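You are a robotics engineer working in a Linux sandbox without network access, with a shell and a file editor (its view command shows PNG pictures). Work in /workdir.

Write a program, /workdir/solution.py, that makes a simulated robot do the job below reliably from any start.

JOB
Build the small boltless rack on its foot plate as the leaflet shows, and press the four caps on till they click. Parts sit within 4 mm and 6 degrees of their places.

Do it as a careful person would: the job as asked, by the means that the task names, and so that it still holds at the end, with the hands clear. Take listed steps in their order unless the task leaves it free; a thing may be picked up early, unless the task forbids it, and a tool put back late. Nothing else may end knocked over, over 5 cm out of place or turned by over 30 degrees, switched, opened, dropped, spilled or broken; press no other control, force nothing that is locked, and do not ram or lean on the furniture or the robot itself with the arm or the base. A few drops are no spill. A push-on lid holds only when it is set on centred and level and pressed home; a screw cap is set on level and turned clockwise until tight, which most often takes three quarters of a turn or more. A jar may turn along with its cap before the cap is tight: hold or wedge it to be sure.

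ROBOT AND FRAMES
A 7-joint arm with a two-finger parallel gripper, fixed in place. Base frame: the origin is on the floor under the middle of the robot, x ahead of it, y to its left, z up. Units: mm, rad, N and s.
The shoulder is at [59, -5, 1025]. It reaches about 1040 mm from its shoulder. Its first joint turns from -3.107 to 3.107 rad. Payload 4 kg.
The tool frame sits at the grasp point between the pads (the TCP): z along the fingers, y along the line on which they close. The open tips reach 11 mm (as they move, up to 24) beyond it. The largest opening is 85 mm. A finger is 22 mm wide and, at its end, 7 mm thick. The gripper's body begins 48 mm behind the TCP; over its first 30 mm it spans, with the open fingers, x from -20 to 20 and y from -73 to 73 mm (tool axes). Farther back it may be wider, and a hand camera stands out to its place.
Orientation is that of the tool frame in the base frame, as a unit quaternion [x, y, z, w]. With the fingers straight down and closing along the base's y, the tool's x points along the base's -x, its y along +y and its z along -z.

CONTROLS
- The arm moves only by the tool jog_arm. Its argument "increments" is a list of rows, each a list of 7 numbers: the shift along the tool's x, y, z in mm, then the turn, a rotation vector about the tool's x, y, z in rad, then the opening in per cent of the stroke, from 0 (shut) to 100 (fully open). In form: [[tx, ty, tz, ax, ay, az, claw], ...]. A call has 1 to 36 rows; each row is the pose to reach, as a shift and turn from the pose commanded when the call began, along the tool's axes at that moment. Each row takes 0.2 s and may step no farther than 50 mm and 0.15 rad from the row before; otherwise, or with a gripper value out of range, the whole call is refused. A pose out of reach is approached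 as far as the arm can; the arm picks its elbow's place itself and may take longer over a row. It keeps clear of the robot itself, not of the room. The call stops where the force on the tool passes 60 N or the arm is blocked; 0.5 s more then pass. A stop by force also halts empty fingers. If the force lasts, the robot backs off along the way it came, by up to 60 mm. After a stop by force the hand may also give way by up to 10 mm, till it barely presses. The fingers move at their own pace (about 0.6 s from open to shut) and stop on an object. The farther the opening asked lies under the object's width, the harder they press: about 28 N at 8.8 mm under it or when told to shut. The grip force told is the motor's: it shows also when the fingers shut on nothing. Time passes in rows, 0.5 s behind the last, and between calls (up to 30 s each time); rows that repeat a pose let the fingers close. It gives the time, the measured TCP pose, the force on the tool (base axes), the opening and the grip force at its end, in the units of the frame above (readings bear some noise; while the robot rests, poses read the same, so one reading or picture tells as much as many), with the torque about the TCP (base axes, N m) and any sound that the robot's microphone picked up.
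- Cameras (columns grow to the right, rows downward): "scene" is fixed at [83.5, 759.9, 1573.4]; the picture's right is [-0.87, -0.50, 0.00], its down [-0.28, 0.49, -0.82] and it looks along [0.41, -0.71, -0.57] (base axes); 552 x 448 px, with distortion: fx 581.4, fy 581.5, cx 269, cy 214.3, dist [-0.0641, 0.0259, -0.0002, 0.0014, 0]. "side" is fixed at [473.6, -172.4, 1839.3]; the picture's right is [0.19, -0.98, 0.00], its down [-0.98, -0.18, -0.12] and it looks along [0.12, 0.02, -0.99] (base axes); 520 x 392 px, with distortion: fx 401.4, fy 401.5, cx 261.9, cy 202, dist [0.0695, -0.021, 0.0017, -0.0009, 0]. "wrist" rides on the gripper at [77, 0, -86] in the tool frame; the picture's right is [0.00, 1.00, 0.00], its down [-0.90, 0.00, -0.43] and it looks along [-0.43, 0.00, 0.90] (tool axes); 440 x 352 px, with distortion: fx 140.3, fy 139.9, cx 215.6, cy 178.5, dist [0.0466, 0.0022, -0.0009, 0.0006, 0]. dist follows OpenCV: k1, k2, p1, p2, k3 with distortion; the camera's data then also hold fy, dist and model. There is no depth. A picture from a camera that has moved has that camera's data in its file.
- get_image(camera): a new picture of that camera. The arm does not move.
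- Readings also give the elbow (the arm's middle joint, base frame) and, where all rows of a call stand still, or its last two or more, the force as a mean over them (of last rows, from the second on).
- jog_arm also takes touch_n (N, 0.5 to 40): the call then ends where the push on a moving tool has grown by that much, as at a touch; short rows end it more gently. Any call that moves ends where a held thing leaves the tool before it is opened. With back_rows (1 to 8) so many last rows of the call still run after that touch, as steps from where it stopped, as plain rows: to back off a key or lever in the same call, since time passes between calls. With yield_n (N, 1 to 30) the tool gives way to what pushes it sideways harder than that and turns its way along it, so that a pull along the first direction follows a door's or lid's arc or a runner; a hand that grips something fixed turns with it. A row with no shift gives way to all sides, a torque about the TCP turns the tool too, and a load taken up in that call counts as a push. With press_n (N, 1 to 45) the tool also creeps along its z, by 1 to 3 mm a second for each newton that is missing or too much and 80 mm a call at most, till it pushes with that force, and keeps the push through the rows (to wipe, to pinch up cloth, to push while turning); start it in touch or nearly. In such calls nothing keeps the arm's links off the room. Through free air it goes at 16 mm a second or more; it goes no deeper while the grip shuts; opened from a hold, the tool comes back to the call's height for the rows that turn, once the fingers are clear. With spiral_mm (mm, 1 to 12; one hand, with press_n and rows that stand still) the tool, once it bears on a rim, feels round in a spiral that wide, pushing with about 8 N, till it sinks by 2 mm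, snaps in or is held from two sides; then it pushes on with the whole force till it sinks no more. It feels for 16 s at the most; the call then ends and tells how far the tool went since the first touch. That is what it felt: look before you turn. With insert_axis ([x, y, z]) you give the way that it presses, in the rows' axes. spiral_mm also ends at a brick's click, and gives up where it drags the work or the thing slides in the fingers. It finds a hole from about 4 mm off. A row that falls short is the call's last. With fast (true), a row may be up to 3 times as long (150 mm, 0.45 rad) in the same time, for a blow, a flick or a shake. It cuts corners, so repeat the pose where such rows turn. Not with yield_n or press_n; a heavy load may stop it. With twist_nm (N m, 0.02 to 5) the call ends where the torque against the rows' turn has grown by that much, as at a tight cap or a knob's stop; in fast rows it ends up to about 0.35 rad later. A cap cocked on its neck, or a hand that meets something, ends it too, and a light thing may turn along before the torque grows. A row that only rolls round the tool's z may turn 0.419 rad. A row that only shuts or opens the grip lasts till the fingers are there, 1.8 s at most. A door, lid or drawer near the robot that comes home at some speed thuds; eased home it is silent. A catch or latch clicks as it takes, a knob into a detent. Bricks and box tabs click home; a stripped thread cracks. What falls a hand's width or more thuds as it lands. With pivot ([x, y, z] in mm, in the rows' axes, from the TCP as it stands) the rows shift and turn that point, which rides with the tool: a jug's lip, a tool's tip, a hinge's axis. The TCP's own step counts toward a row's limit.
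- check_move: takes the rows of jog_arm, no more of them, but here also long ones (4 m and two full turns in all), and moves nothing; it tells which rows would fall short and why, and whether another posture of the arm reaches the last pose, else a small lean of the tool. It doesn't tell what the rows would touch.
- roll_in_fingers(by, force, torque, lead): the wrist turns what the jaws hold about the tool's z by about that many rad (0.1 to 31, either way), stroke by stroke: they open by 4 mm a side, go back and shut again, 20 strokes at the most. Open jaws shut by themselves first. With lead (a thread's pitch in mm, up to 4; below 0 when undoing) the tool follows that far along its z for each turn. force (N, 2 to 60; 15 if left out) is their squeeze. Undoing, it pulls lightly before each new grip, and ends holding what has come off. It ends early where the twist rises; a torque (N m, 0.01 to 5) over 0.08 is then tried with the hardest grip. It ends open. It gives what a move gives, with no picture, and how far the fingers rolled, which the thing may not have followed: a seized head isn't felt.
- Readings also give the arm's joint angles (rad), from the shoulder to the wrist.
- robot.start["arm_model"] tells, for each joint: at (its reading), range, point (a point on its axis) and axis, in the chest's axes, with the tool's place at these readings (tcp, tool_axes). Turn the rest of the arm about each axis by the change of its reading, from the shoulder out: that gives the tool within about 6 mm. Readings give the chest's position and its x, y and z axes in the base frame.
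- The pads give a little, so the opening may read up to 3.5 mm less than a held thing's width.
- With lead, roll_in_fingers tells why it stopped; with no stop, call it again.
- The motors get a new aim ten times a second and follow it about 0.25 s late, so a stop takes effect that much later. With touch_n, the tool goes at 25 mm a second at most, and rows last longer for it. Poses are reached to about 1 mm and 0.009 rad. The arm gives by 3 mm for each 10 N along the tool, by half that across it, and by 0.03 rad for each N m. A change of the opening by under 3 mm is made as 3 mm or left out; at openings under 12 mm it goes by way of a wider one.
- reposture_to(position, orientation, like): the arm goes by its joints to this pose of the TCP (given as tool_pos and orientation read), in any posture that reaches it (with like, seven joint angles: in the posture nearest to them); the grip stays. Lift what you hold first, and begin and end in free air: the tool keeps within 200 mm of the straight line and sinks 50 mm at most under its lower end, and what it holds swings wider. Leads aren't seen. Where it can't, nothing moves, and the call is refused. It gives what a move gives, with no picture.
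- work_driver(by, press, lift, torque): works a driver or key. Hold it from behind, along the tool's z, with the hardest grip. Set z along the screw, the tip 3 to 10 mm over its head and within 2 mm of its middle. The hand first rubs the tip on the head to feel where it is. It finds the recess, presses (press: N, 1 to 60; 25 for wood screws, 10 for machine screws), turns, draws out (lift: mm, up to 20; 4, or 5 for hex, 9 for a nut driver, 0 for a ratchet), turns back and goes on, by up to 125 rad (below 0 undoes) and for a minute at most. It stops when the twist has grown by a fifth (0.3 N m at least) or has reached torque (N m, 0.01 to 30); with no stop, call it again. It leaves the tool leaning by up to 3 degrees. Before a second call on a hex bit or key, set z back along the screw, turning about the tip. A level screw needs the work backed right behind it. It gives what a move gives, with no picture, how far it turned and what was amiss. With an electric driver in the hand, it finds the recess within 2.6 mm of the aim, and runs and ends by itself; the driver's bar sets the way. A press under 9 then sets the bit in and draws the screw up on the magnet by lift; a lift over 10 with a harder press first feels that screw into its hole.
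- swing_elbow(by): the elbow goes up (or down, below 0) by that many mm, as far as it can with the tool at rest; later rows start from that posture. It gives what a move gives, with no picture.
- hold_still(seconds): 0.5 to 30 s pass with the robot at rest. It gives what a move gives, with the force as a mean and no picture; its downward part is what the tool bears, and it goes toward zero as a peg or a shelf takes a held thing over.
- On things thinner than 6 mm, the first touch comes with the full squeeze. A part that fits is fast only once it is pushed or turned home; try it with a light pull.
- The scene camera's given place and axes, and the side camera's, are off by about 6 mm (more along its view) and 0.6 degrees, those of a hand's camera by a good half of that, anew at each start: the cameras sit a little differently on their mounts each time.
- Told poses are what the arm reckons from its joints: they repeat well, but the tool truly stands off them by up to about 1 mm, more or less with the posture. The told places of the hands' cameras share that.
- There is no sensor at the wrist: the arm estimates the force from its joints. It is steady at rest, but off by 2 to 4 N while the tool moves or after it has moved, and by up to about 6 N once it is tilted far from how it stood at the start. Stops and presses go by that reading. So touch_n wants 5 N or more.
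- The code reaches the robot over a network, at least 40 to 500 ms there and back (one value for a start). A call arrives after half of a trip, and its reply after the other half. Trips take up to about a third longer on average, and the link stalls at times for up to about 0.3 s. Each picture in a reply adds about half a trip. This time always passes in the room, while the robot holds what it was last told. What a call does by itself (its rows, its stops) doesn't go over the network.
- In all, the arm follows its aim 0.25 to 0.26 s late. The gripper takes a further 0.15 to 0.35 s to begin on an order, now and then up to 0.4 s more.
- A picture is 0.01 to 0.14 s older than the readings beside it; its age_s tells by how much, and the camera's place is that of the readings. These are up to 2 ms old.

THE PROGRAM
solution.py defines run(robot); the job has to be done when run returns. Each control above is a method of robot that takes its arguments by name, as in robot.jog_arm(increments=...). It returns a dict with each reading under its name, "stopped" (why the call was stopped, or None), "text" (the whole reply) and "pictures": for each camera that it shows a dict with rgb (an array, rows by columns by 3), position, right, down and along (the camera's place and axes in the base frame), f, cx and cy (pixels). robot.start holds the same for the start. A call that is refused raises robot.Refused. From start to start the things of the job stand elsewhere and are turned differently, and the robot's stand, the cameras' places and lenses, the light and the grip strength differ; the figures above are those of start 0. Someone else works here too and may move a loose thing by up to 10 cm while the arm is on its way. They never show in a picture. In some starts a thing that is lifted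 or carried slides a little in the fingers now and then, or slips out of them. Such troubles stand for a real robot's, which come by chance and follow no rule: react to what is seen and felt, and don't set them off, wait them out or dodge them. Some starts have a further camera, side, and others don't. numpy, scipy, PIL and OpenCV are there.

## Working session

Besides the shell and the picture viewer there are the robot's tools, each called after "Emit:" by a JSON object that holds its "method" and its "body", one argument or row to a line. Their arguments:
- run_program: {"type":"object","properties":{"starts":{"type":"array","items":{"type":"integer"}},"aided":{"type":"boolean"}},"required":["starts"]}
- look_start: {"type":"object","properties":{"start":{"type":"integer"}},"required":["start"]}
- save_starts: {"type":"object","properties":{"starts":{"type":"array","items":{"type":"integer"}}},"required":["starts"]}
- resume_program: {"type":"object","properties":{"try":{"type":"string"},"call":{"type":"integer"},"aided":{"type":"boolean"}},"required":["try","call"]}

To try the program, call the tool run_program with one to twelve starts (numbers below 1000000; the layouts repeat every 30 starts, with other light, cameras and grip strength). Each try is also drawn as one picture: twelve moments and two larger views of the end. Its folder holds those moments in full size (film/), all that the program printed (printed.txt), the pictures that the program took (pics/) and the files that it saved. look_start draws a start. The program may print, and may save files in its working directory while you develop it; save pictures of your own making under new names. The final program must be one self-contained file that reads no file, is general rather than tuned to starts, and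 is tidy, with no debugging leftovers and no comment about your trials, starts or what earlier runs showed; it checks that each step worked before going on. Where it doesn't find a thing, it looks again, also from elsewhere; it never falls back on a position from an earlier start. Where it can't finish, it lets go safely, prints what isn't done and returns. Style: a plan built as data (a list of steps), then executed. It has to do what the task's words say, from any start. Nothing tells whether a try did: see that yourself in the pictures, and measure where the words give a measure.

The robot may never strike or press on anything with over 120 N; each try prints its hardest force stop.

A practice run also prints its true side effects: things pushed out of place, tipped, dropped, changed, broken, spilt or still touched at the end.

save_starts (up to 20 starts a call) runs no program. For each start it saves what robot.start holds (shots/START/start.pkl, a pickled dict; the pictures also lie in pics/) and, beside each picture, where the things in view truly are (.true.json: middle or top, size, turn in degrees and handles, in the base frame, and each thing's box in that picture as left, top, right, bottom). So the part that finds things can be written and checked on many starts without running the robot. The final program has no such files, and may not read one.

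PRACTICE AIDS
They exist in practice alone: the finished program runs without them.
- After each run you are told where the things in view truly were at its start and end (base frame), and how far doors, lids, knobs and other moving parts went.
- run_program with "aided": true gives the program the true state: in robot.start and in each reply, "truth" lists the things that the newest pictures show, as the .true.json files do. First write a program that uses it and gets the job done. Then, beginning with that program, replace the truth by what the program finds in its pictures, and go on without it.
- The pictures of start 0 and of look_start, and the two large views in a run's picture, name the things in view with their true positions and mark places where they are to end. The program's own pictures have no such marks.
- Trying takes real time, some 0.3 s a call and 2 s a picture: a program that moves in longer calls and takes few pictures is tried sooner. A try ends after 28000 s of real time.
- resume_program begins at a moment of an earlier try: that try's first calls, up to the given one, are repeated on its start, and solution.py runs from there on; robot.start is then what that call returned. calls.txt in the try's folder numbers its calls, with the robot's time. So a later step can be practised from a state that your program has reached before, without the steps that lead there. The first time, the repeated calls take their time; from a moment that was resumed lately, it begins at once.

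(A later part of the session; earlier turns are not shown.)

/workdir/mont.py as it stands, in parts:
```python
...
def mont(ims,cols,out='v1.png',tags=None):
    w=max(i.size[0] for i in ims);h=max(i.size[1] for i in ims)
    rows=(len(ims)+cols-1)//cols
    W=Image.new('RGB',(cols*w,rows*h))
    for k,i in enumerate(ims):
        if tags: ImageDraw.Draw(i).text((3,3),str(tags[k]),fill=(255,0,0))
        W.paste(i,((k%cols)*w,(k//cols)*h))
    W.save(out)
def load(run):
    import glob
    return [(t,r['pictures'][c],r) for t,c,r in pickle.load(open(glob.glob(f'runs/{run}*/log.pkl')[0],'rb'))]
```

```bash
cd /workdir; ls; cat explib.py; cat mont.py tr.py; cat solution.py | tail -50
```

```text
explib.py
k.py
m0.png
m1.png
m2.png
m3.png
m4.png
mont.py
pics
runs
shots
solution.py
start0
tr.py
v1.png
v2.png
view.py
view2.py
import numpy as np, pickle, math, time
from scipy.spatial.transform import Rotation as Rot
def Rz(a): return Rot.from_rotvec([0,0,a]).as_matrix()
def Ry(a): return Rot.from_rotvec([0,a,0]).as_matrix()
def Rx(a): return Rot.from_rotvec([a,0,0]).as_matrix()
DOWN=np.diag([-1.,1,-1])
class Arm:
    def __init__(s,robot):
        s.r=robot; s.last=robot.start; s.sync(); s.claw=100; s.n=0; s.log=[]
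    def meas(s):
        return np.array(s.last['tool_pos'],float),Rot.from_quat(s.last['orientation']).as_matrix()
    def sync(s): s.p,s.R=s.meas()
    def rows(s,p,R,step=40,rot=0.13):
        d=s.R.T@(p-s.p); rv=Rot.from_matrix(s.R.T@R).as_rotvec()
        n=max(1,math.ceil(np.linalg.norm(d)/step),math.ceil(np.linalg.norm(rv)/rot))
        return [list(map(float,np.r_[d*k/n,rv*k/n,s.claw])) for k in range(1,n+1)]
    def go(s,p,R=None,step=40,rot=0.13,hold=0,**kw):
        p=np.array(p,float); R=s.R if R is None else R
        rows=s.rows(p,R,step,rot); rows+=[rows[-1]]*hold
        t=time.time()
        s.last=s.r.jog_arm(increments=rows,**kw)
        if s.last['stopped']: s.sync()
        else: s.p,s.R=p,R
        m,Rm=s.meas()
        print('go',np.round(p,1),'err',np.round(m-p,1),np.round(Rot.from_matrix(Rm@R.T).as_rotvec(),4),'F',s.last['wrist_force'],'w',s.last['width'],s.last['grip_force'],'t',s.last['time'],s.last['stopped'],'real %.1f'%(time.time()-t),list(s.last.get('pictures',{})))
        return s.last
    def grip(s,c,n=2):
        s.claw=c; return s.go(s.p,s.R,hold=n)
    def pic(s,cam='wrist',tag=''):
        t=time.time()
        r=s.r.get_image(camera=cam)
        s.log.append((tag,cam,r)); pickle.dump(s.log,open('log.pkl','wb'))
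        print('pic',len(s.log)-1,tag,'real %.1f'%(time.time()-t))
        return r
CAMP=np.array([77.,0,-86]); CAMA=np.array([-0.4314,0,0.9021])
def view(target,dist,yaw,pitch=0.0,off=0.0):
    R=Rz(yaw)@Ry(-pitch)@DOWN
    d=Ry(off)@CAMA
    cam=np.array(target,float)-R@d*dist
    return cam-R@CAMP,R
def rodr(a,t):
    K=np.array([[0,-a[2],a[1]],[a[2],0,-a[0]],[-a[1],a[0],0]])
    return np.eye(3)+math.sin(t)*K+(1-math.cos(t))*K@K
class Kin:
    def __init__(s,start):
        m=start['arm_model']; s.q0=np.array(m['at']); s.rng=np.array(m['range'])
        c=np.array(start['chest position'])
        s.pt=np.array(m['point'])+c; s.ax=np.array(m['axis']); s.ax/=np.linalg.norm(s.ax,axis=1)[:,None]
        s.tcp=np.array(m['tcp'])+c; s.R0=np.array(m['tool_axes']).T
    def fk(s,q):
        R=np.eye(3); t=np.zeros(3); P=[];A=[]
        for i in range(7):
            P.append(R@s.pt[i]+t); A.append(R@s.ax[i])
            Ri=rodr(s.ax[i],q[i]-s.q0[i]); t=t+R@(s.pt[i]-Ri@s.pt[i]); R=R@Ri
        return R@s.tcp+t,R@s.R0,np.array(P),np.array(A)
S=np.array([60,0,1024.8])
def nominal(p,R):
    W=p-309.5*R[:,2]-S; q1=math.atan2(W[1],W[0]); r=math.hypot(W[0],W[1]); d=min(734.9,np.linalg.norm(W))
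    a,b=420.8,314.4
    q4=math.acos(np.clip((d*d-a*a-b*b)/(2*a*b),-1,1)); q2=math.atan2(r,W[2])-math.atan2(b*math.sin(q4),a+b*math.cos(q4))
    M=(Rz(q1)@Ry(q2+q4)).T@R@np.diag([-1.,-1,1])
    q6=math.acos(np.clip(M[2,2],-1,1)); q5=-math.atan2(M[1,2],M[0,2]); q7=-math.atan2(M[2,1],-M[2,0])
    return np.array([q1,q2,0,q4,q5,q6,q7]),np.linalg.norm(W)
def rp(a,p,R):
    q,d=nominal(np.array(p,float),R)
    r=a.r.reposture_to(position=list(map(float,p)),orientation=list(map(float,Rot.from_matrix(R).as_quat())),like=list(map(float,np.clip(q,-3,3))))
    a.last=r; a.p=np.array(p,float);a.R=R
    print('RP',np.round(p),np.round(q,2),round(d),r['joint angles'],r['time'],r['stopped'])
def graspR(yaw_close,tilt=0,near=None):
    # closing axis at yaw_close; lean outward
    best=None
    for f in (0,np.pi):
        R=Rz(yaw_close-np.pi/2+f)@Ry(-tilt)@Rz(np.pi)@DOWN
        sc=R[:2,0]@(np.array(near[:2])-S[:2])
        if best is None or sc>best[0]: best=(sc,R)
    return best[1]
OUT=np.diag([1.,-1,-1])
def RR(yaw,pitch=0,roll=0): return Rz(yaw)@Rx(roll)@Ry(-pitch)@OUT
def polar(az,r,z): return np.array([60+r*math.cos(az),r*math.sin(az),z])
def unwind(a):
    q7=a.last['joint angles'][6]; az=math.atan2(a.p[1],a.p[0]-60)
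    yaw=math.atan2(a.R[1,0],a.R[0,0]); d=(yaw-az+np.pi)%(2*np.pi)-np.pi
    if d*q7<0: d+=2*np.pi*np.sign(q7)
    a.go(polar(az,450,1060),RR(az+d/2),rot=0.14); a.go(a.p,RR(az),rot=0.14)
def shot(a,tag,cam='wrist'):
    last=a.last; r=a.pic(cam,tag); r['reading']={k:v for k,v in last.items() if k not in('pictures','truth')}; pickle.dump(a.log,open('log.pkl','wb'))
import pickle,sys,numpy as np
from PIL import Image,ImageDraw
def mont(ims,cols,out='v1.png',tags=None):
    w=max(i.size[0] for i in ims);h=max(i.size[1] for i in ims)
    rows=(len(ims)+cols-1)//cols
    W=Image.new('RGB',(cols*w,rows*h))
    for k,i in enumerate(ims):
        if tags: ImageDraw.Draw(i).text((3,3),str(tags[k]),fill=(255,0,0))
        W.paste(i,((k%cols)*w,(k//cols)*h))
    W.save(out)
def load(run):
    import glob
    return [(t,r['pictures'][c],r) for t,c,r in pickle.load(open(glob.glob(f'runs/{run}*/log.pkl')[0],'rb'))]
import json,glob,sys
def truth(n):
    out=[]
    for f in sorted(glob.glob(f'shots/{n}/pics/*.true.json')):
        t=json.load(open(f))['things']
        if len(t)>len(out): out=t
    return out
if __name__=='__main__':
  for n in list(range(30))+[30,31,32]:
    t=truth(n)
    def f(x): return '(%d,%d,%d y%d t%d)'%(*x['centre'],x['yaw'],x['tilt'])
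    print(n,len(t),'PL',*[f(x) for x in t if 'foot' in x['name']],'D',*[f(x) for x in t if 'deck' in x['name']],'B',*[f(x) for x in t if 'beam' in x['name']])
    print('     P',*[f(x) for x in t if 'rack post' in x['name']])
    print('     C',*[f(x) for x in t if 'cap' in x['name']])
            P.append(R@s.pt[i]+t); A.append(R@s.ax[i])
            Ri=rodr(s.ax[i],q[i]-s.q0[i]); t=t+R@(s.pt[i]-Ri@s.pt[i]); R=R@Ri
        return R@s.tcp+t,R@s.R0,np.array(P),np.array(A)
S=np.array([60,0,1024.8])
def nominal(p,R):
    W=p-309.5*R[:,2]-S; q1=math.atan2(W[1],W[0]); r=math.hypot(W[0],W[1]); d=min(734.9,np.linalg.norm(W))
    a,b=420.8,314.4
    q4=math.acos(np.clip((d*d-a*a-b*b)/(2*a*b),-1,1)); q2=math.atan2(r,W[2])-math.atan2(b*math.sin(q4),a+b*math.cos(q4))
    M=(Rz(q1)@Ry(q2+q4)).T@R@np.diag([-1.,-1,1])
    q6=math.acos(np.clip(M[2,2],-1,1)); q5=-math.atan2(M[1,2],M[0,2]); q7=-math.atan2(M[2,1],-M[2,0])
    return np.array([q1,q2,0,q4,q5,q6,q7]),np.linalg.norm(W)
def rp(a,p,R):
    q,d=nominal(np.array(p,float),R)
    r=a.r.reposture_to(position=list(map(float,p)),orientation=list(map(float,Rot.from_matrix(R).as_quat())),like=list(map(float,np.clip(q,-3,3))))
    a.last=r; a.p=np.array(p,float);a.R=R
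    print('RP',np.round(p),np.round(q,2),round(d),r['joint angles'],r['time'],r['stopped'])
def graspR(yaw_close,tilt=0,near=None):
    # closing axis at yaw_close; lean outward
    best=None
    for f in (0,np.pi):
        R=Rz(yaw_close-np.pi/2+f)@Ry(-tilt)@Rz(np.pi)@DOWN
        sc=R[:2,0]@(np.array(near[:2])-S[:2])
        if best is None or sc>best[0]: best=(sc,R)
    return best[1]
OUT=np.diag([1.,-1,-1])
def RR(yaw,pitch=0,roll=0): return Rz(yaw)@Rx(roll)@Ry(-pitch)@OUT
def polar(az,r,z): return np.array([60+r*math.cos(az),r*math.sin(az),z])
def unwind(a):
    q7=a.last['joint angles'][6]; az=math.atan2(a.p[1],a.p[0]-60)
    yaw=math.atan2(a.R[1,0],a.R[0,0]); d=(yaw-az+np.pi)%(2*np.pi)-np.pi
    if d*q7<0: d+=2*np.pi*np.sign(q7)
    a.go(polar(az,450,1060),RR(az+d/2),rot=0.14); a.go(a.p,RR(az),rot=0.14)
def shot(a,tag,cam='wrist'):
    last=a.last; r=a.pic(cam,tag); r['reading']={k:v for k,v in last.items() if k not in('pictures','truth')}; pickle.dump(a.log,open('log.pkl','wb'))
def run(robot):
    t0=time.time()
    a=Arm(robot); T=robot.start['truth']
    unwind(a)
    for i,az in enumerate(np.radians([55,33,11,-11,-33,-55])):
        a.go(polar(az,400,1010),RR(az+(0.4 if i%2 else -0.4),0.45),hold=1); shot(a,'A')
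    shot(a,'scene','scene')
    if 'side' in robot.start['pictures']: shot(a,'side','side')
    for i,az in enumerate(np.radians([-52,-31,-10,11,32,53])):
        a.go(polar(az,660,1000),RR(az+(0.7 if i%2 else -0.7),0.3),hold=1); shot(a,'B')
    t=[t for t in T if 'foot' in t['name']][0]; c=np.array(t['centre']); az=math.atan2(c[1],c[0]-60); r=math.hypot(c[1],c[0]-60)
    a.go(polar(az,550,1000),RR(az))
    for dy,pt in ((-1.5,0),(0,0.5),(1.5,0.0)):
        R=RR(az+dy,pt); p=np.r_[polar(az,min(r,640),0)[:2],1050]-R@CAMP
        a.go(p,R,hold=1); shot(a,'plate')
    print('REAL',t0,time.time())
```

View /workdir/start0/pics/000_scene.png

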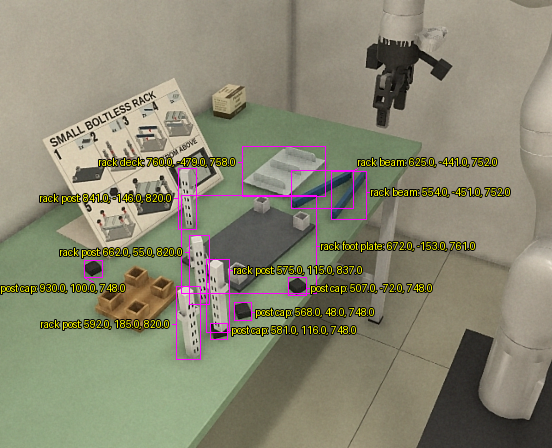

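```bash
cd /workdir; python -c "
from mont import *
import json
L=load('008_start0')
print(json.dumps(L[6][2]['truth'],indent=0)[:2500].replace('\n',' '))
ims=[Image.fromarray(L[i][1]['rgb']) for i in [0,1,2,3,4,5,8,9,10,11,12,13]]
mont(ims,4,'v1.png',tags=list(range(12)))
"; ls pics runs
```

```text
[ { "name": "rack foot plate", "centre": [ 672.0, -153.0, 761.0 ], "size": [ 290.0, 170.0, 42.0 ], "yaw": -97.0, "tilt": 0, "foot_top_z": [ 740.0, 782.0 ] }, { "name": "rack post", "centre": [ 841.0, -146.0, 820.0 ], "size": [ 36.0, 20.0, 160.0 ], "yaw": -162.0, "tilt": 0, "foot_top_z": [ 740.0, 900.0 ] }, { "name": "rack post", "centre": [ 662.0, 55.0, 820.0 ], "size": [ 36.0, 20.0, 160.0 ], "yaw": -134.0, "tilt": 0, "foot_top_z": [ 740.0, 900.0 ] }, { "name": "rack post", "centre": [ 575.0, 115.0, 837.0 ], "size": [ 36.0, 20.0, 160.0 ], "yaw": 174.0, "tilt": 1, "foot_top_z": [ 757.0, 917.0 ] }, { "name": "rack post", "centre": [ 592.0, 185.0, 820.0 ], "size": [ 36.0, 20.0, 160.0 ], "yaw": -102.0, "tilt": 0, "foot_top_z": [ 740.0, 900.0 ] }, { "name": "rack beam", "centre": [ 625.0, -441.0, 752.0 ], "size": [ 218.0, 12.0, 24.0 ], "yaw": -108.0, "tilt": 0, "foot_top_z": [ 740.0, 764.0 ] }, { "name": "rack beam", "centre": [ 554.0, -451.0, 752.0 ], "size": [ 218.0, 12.0, 24.0 ], "yaw": 92.0, "tilt": 0, "foot_top_z": [ 740.0, 764.0 ] }, { "name": "rack deck", "centre": [ 760.0, -479.0, 758.0 ], "size": [ 217.0, 141.0, 36.0 ], "yaw": -92.0, "tilt": 0, "foot_top_z": [ 740.0, 776.0 ] }, { "name": "post cap", "centre": [ 568.0, 48.0, 748.0 ], "size": [ 27.0, 27.0, 17.0 ], "yaw": 141.0, "tilt": 0, "foot_top_z": [ 740.0, 757.0 ] }, { "name": "post cap", "centre": [ 581.0, 116.0, 748.0 ], "size": [ 27.0, 27.0, 17.0 ], "yaw": 49.0, "tilt": 0, "foot_top_z": [ 740.0, 757.0 ] }, { "name":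 "post cap", "centre": [ 507.0, -72.0, 748.0 ], "size": [ 27.0, 27.0, 17.0 ], "yaw": -21.0, "tilt": 0, "foot_top_z": [ 740.0, 757.0 ] }, { "name": "post cap", "centre": [ 930.0, 100.0, 748.0 ], "size": [ 27.0, 27.0, 17.0 ], "yaw": 76.0, "tilt": 0, "foot_top_z": [ 740.0, 757.0 ] } ]
pics:

runs:
003_start11
004_start11
005_start11
006_start11
007_start11
008_start0
008_start12
008_start14
008_start17
008_start2
008_start22
008_start25
008_start26
008_start27
008_start28
008_start3
008_start5
```

View /workdir/v1.png

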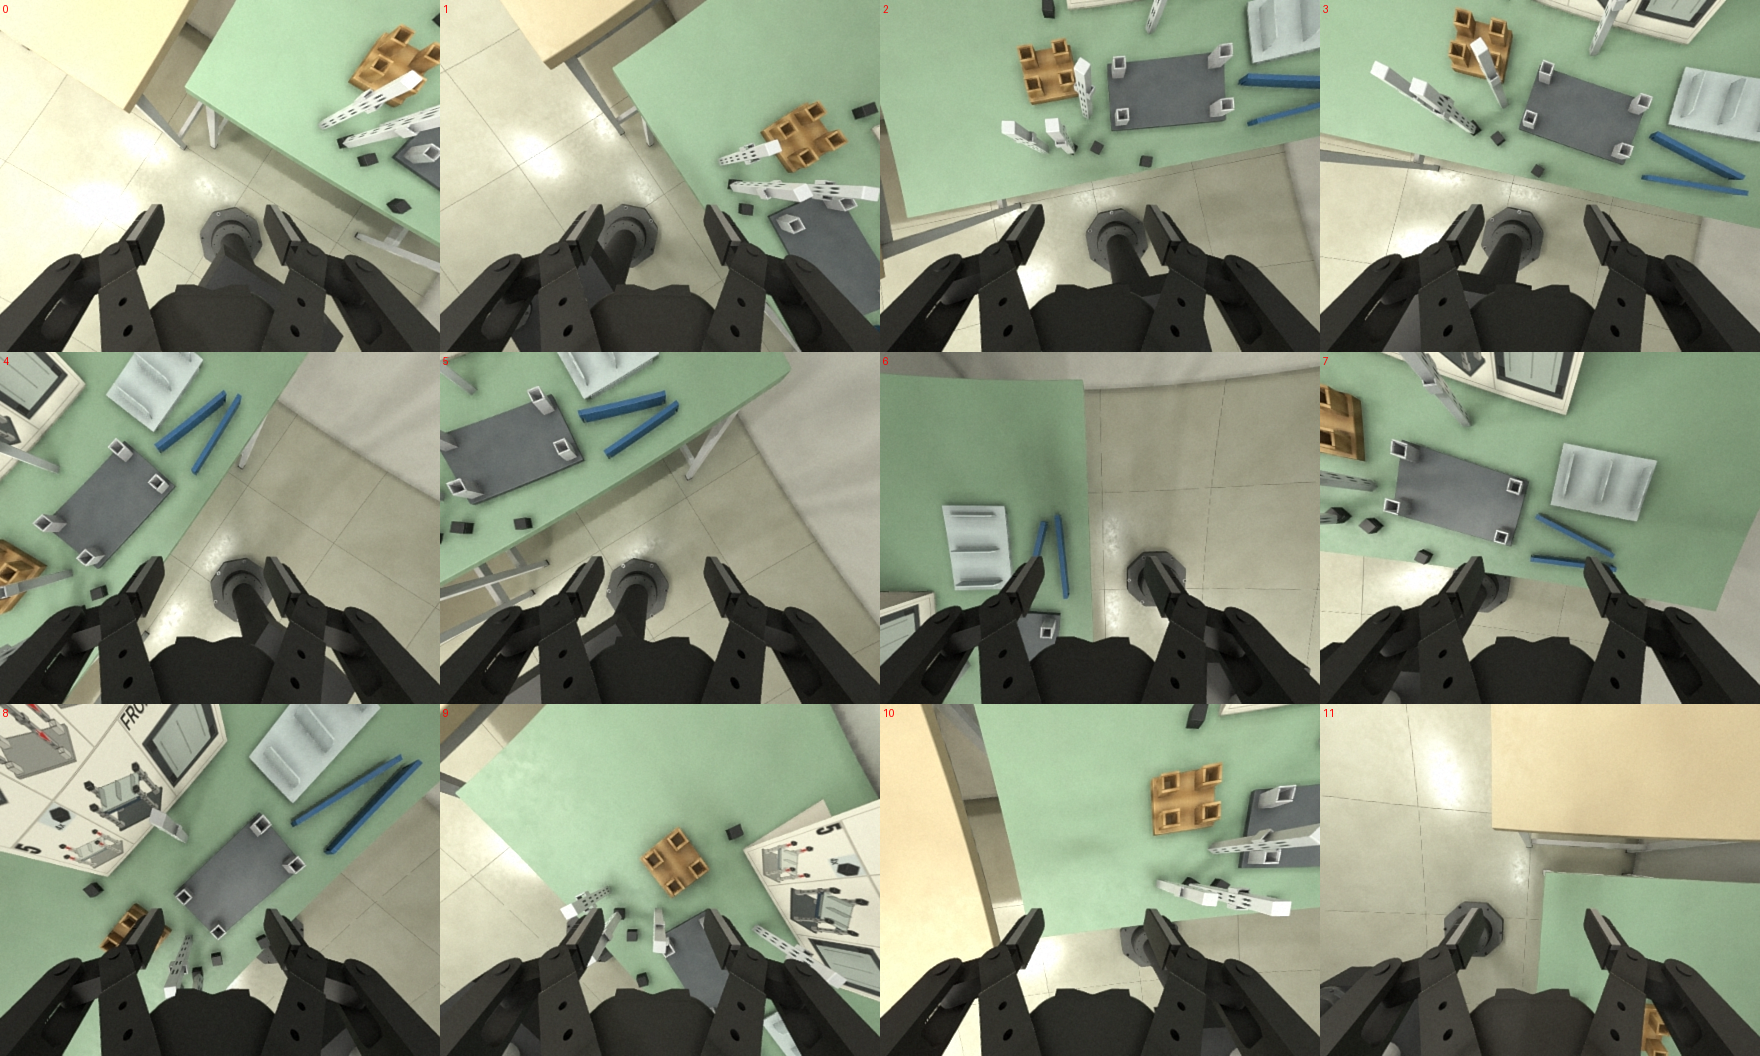

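```bash
cd /workdir; python tr.py | head -90
```

```text
0 12 PL (672,-153,761 y-97 t0) D (760,-479,758 y-92 t0) B (625,-441,752 y-108 t0) (554,-451,752 y92 t0)
     P (841,-146,820 y-162 t0) (662,55,820 y-134 t0) (575,115,837 y174 t1) (592,185,820 y-102 t0)
     C (568,48,748 y141 t0) (581,116,748 y49 t0) (507,-72,748 y-21 t0) (930,100,748 y76 t0)
1 13 PL (602,-265,761 y179 t0) D (689,-536,758 y60 t0) B (513,-653,752 y-71 t0) (401,-443,752 y97 t0)
     P (730,128,820 y88 t0) (452,-92,820 y-86 t0) (509,202,820 y48 t0) (716,-144,820 y-93 t0)
     C (645,-82,748 y-146 t0) (519,0,748 y-165 t0) (529,109,748 y-94 t0) (556,52,748 y-165 t0)
2 13 PL (555,-137,761 y-62 t0) D (680,-476,758 y-53 t0) B (514,-437,752 y-95 t0) (462,-471,752 y-97 t0)
     P (499,118,820 y107 t0) (584,151,820 y-138 t0) (437,191,756 y85 t85) (775,179,820 y-79 t0)
     C (802,272,748 y39 t0) (766,119,748 y76 t0) (579,213,748 y131 t0) (473,299,748 y91 t0)
3 13 PL (575,-122,761 y-102 t0) D (729,-399,758 y-13 t0) B (565,-468,752 y87 t0) (485,-489,752 y-85 t0)
     P (613,159,836 y163 t0) (724,-156,820 y151 t0) (731,-32,820 y49 t0) (455,99,820 y-102 t0)
     C (775,121,748 y-62 t0) (509,229,748 y-103 t0) (431,253,748 y162 t0) (500,-319,748 y-4 t0)
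4 13 PL (550,-132,761 y-96 t0) D (754,-554,758 y117 t0) B (532,-511,752 y-98 t0) (412,-339,752 y-90 t0)
     P (572,298,820 y-82 t0) (720,-212,820 y118 t0) (418,27,820 y116 t0) (465,277,820 y158 t0)
     C (807,222,748 y53 t0) (724,271,748 y-41 t0) (558,169,748 y-70 t0) (484,86,748 y180 t0)
5 13 PL (470,-101,761 y-90 t0) D (620,-420,758 y-89 t0) B (506,-399,752 y-88 t0) (424,-434,752 y-93 t0)
     P (591,1,820 y-61 t0) (579,219,820 y-150 t0) (790,7,750 y-17 t90) (594,135,820 y-176 t0)
     C (489,364,748 y32 t0) (674,-27,748 y62 t0) (720,-96,748 y-42 t0) (825,116,748 y-43 t0)
6 12 PL (683,-100,761 y-90 t0) D (770,-425,758 y-131 t0) B (616,-442,752 y-89 t0) (580,-429,752 y87 t0)
     P (674,76,820 y-27 t0) (567,-93,820 y71 t0) (700,300,820 y-96 t0) (660,158,820 y153 t0)
     C (575,203,748 y-175 t0) (584,145,748 y18 t0) (525,-15,748 y-142 t0) (821,-180,748 y136 t0)
7 13 PL (578,-253,761 y-91 t0) D (655,-585,758 y-118 t0) B (400,-416,752 y-92 t0) (500,-526,752 y-94 t0)
     P (777,100,820 y-39 t0) (587,-3,820 y132 t0) (577,115,820 y-23 t0) (758,-24,820 y75 t0)
     C (536,-31,748 y102 t0) (740,-143,748 y-132 t0) (640,140,748 y11 t0) (573,36,748 y35 t0)
8 12 PL (604,-120,761 y178 t0) D (753,-418,758 y-92 t0) B (566,-345,752 y-75 t0) (498,-350,752 y-95 t0)
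     P (713,141,820 y-26 t0) (700,52,820 y-47 t0) (562,219,820 y-92 t0) (629,324,820 y-146 t0)
     C (505,118,748 y-96 t0) (532,33,748 y-35 t0) (524,311,748 y-163 t0) (501,224,748 y-65 t0)
9 13 PL (732,-188,761 y97 t0) D (731,-518,758 y89 t0) B (622,-510,752 y-94 t0) (513,-389,752 y105 t0)
     P (806,37,820 y-41 t0) (606,306,820 y-31 t0) (521,-102,820 y91 t0) (622,218,820 y151 t0)
     C (693,10,748 y89 t0) (503,-3,748 y146 t0) (491,-174,748 y-58 t0) (587,-268,748 y169 t0)
10 13 PL (646,-146,761 y-92 t0) D (725,-567,758 y70 t0) B (580,-497,752 y-87 t0) (498,-346,752 y90 t0)
     P (808,118,820 y-100 t0) (545,311,820 y77 t0) (561,85,820 y97 t0) (778,-73,820 y-86 t0)
     C (505,-16,748 y-125 t0) (512,-70,748 y-160 t0) (500,161,748 y-166 t0) (606,64,748 y91 t0)
11 13 PL (700,-184,761 y83 t0) D (670,-522,758 y20 t0) B (474,-558,752 y-86 t0) (513,-510,752 y-92 t0)
     P (793,107,836 y-77 t0) (520,-37,820 y99 t0) (626,-5,756 y-123 t85) (571,156,820 y142 t0)
     C (486,-133,748 y113 t0) (553,33,748 y-173 t0) (857,127,748 y132 t0) (544,-157,748 y24 t0)
12 14 PL (488,-216,761 y-109 t0) D (635,-585,758 y-27 t0) B (475,-507,752 y-85 t0) (402,-543,752 y-79 t0)
     P (353,38,820 y128 t0) (679,-251,820 y55 t0) (489,-4,820 y-108 t0) (701,13,756 y-177 t85)
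     C (745,145,748 y-51 t0) (420,47,748 y-128 t0) (645,-46,748 y92 t0) (611,188,748 y-95 t0)
13 12 PL (621,-87,761 y-81 t0) D (670,-390,758 y-101 t0) B (534,-420,752 y-103 t0) (467,-321,752 y-89 t0)
     P (463,127,820 y-133 t0) (590,251,750 y103 t90) (519,332,820 y-161 t0) (763,164,820 y-179 t0)
     C (808,159,748 y133 t0) (697,297,748 y-85 t0) (578,201,748 y115 t0) (459,-145,748 y174 t0)
14 14 PL (629,-117,761 y1 t0) D (717,-471,758 y150 t0) B (495,-383,752 y88 t0) (409,-540,752 y93 t0)
     P (466,228,820 y35 t0) (534,314,820 y-4 t0) (477,50,820 y-139 t0) (562,16,820 y-67 t0)
     C (418,42,748 y-55 t0) (691,36,748 y-2 t0) (532,23,748 y-89 t0) (801,206,748 y68 t0)
15 13 PL (655,-141,761 y-98 t0) D (706,-454,758 y-129 t0) B (474,-325,752 y-88 t0) (524,-446,752 y-91 t0)
     P (609,68,820 y117 t0) (805,-133,820 y-82 t0) (666,220,820 y-37 t0) (509,-80,820 y98 t0)
     C (552,60,748 y36 t0) (547,140,748 y-55 t0) (821,-19,748 y-111 t0) (572,192,748 y11 t0)
16 13 PL (649,-96,761 y164 t0) D (674,-528,758 y109 t0) B (521,-379,752 y-96 t0) (473,-399,752 y-94 t0)
     P (487,202,820 y4 t0) (850,176,820 y-11 t0) (637,348,820 y84 t0) (694,202,836 y-28 t0)
     C (519,246,748 y80 t0) (568,386,748 y-122 t0) (711,323,748 y60 t0) (500,140,748 y71 t0)
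17 12 PL (628,-135,761 y-179 t0) D (682,-519,758 y70 t0) B (637,-290,752 y-169 t0) (470,-368,752 y108 t0)
     P (476,9,820 y-99 t0) (765,35,750 y16 t90) (685,-15,756 y-28 t85) (577,273,820 y2 t0)
     C (498,259,748 y-67 t0) (433,-22,748 y6 t0) (463,112,748 y-54 t0) (781,181,748 y52 t0)
18 13 PL (543,-145,761 y-156 t0) D (631,-512,758 y130 t0) B (471,-430,752 y86 t0) (375,-420,752 y-88 t0)
     P (408,269,820 y-82 t0) (494,-4,750 y89 t90) (688,59,820 y179 t0) (385,162,820 y-159 t0)
     C (502,299,748 y92 t0) (394,35,748 y-118 t0) (574,255,748 y33 t0) (753,216,748 y82 t0)
19 13 PL (557,-261,761 y-170 t0) D (607,-525,758 y-20 t0) B (373,-265,752 y88 t0) (429,-554,752 y-85 t0)
     P (612,227,820 y-81 t0) (686,-57,820 y-10 t0) (482,178,820 y128 t0) (546,-14,820 y158 t0)
     C (398,109,748 y91 t0) (453,62,748 y93 t0) (623,-43,748 y41 t0) (425,248,748 y-152 t0)
20 13 PL (540,-204,761 y-10 t0) D (618,-440,758 y-89 t0) B (484,-471,752 y-90 t0) (377,-520,752 y-72 t0)
     P (368,76,820 y-16 t0) (571,-21,820 y-13 t0) (500,280,820 y13 t0) (714,168,820 y26 t0)
     C (506,185,748 y33 t0) (753,269,748 y-33 t0) (441,242,748 y-37 t0) (464,25,748 y94 t0)
21 13 PL (613,-94,761 y94 t0) D (711,-407,758 y1 t0) B (524,-391,752 y85 t0) (390,-263,752 y-78 t0)
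     P (426,23,820 y178 t0) (563,336,820 y-59 t0) (492,355,820 y-161 t0) (623,371,820 y122 t0)
     C (419,317,748 y53 t0) (381,110,748 y24 t0) (805,189,748 y-2 t0) (379,-66,748 y50 t0)
22 12 PL (768,-156,761 y84 t0) D (787,-515,758 y-51 t0) B (517,-349,752 y88 t0) (592,-428,752 y-90 t0)
     P (537,96,820 y-134 t0) (559,14,820 y-50 t0) (678,255,820 y36 t0) (634,72,750 y139 t90)
     C (768,333,748 y-71 t0) (614,217,748 y-16 t0) (588,168,748 y97 t0) (661,62,748 y39 t0)
23 13 PL (581,-144,761 y7 t0) D (627,-580,758 y151 t0) B (578,-305,752 y173 t0) (402,-492,752 y84 t0)
     P (635,33,820 y31 t0) (509,287,820 y101 t0) (375,166,820 y65 t0) (394,-133,820 y80 t0)
     C (515,155,748 y-5 t0) (814,135,748 y145 t0) (392,97,748 y-71 t0) (493,67,748 y-105 t0)
24 12 PL (563,-185,761 y93 t0) D (635,-524,758 y-105 t0) B (496,-558,752 y-94 t0) (407,-409,752 y-111 t0)
     P (665,-38,750 y2 t90) (536,79,820 y-179 t0) (368,1,820 y3 t0) (451,228,820 y137 t0)
     C (370,155,748 y108 t0) (381,-85,748 y100 t0) (476,111,748 y-17 t0) (406,-189,748 y-119 t0)
25 13 PL (597,-198,761 y23 t0) D (725,-530,758 y-137 t0) B (539,-481,752 y-92 t0) (454,-505,752 y112 t0)
     P (539,38,820 y-26 t0) (587,-39,759 y-5 t84) (711,224,820 y-179 t0) (551,127,820 y102 t0)
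     C (476,313,748 y-16 t0) (467,75,748 y47 t0) (502,-29,749 y-95 t1) (414,104,748 y-84 t0)
26 13 PL (567,-184,761 y79 t0) D (798,-523,758 y120 t0) B (546,-524,752 y122 t0) (407,-509,752 y-98 t0)
     P (492,74,820 y-12 t0) (395,-42,820 y7 t0) (582,212,820 y61 t0) (651,54,836 y-128 t0)
     C (398,187,748 y120 t0) (437,39,748 y62 t0) (521,251,748 y84 t0) (381,-94,748 y-31 t0)
27 13 PL (736,-172,761 y97 t0) D (795,-479,758 y25 t0) B (588,-479,752 y-104 t0) (553,-203,752 y-76 t0)
     P (566,108,820 y-64 t0) (874,-133,820 y115 t0) (655,38,820 y-83 t0) (773,229,820 y-171 t0)
     C (701,27,748 y61 t0) (634,121,748 y165 t0) (561,-20,748 y-165 t0) (596,196,748 y-2 t0)
28 13 PL (527,167,761 y-49 t0) D (867,-7,758 y142 t0) B (734,-84,752 y-49 t0) (719,-138,752 y-44 t0)
     P (341,578,820 y164 t0) (645,352,820 y-40 t0) (455,404,820 y44 t0) (250,264,820 y-158 t0)
     C (249,464,748 y155 t0) (566,637,748 y163 t0) (452,57,748 y62 t0) (635,279,748 y-51 t0)
29 13 PL (601,-267,761 y89 t0) D (685,-642,758 y-43 t0) B (492,-543,752 y-110 t0) (363,-585,752 y78 t0)
     P (723,-185,820 y113 t0) (529,63,820 y96 t0) (680,163,820 y140 t0) (509,137,820 y147 t0)
     C (464,-82,748 y33 t0) (417,129,748 y26 t0) (390,-28,748 y-65 t0) (412,-100,748 y70 t0)
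```

```bash
cd /workdir; python -c "
from mont import *
L=load('006')
ims=[Image.fromarray(L[i][1]['rgb']).crop((140,60,300,260)).resize((640,800),Image.LANCZOS) for i in [0,1,2]]
mont(ims,3,'v1.png')
"
```

```text
(no output)
```

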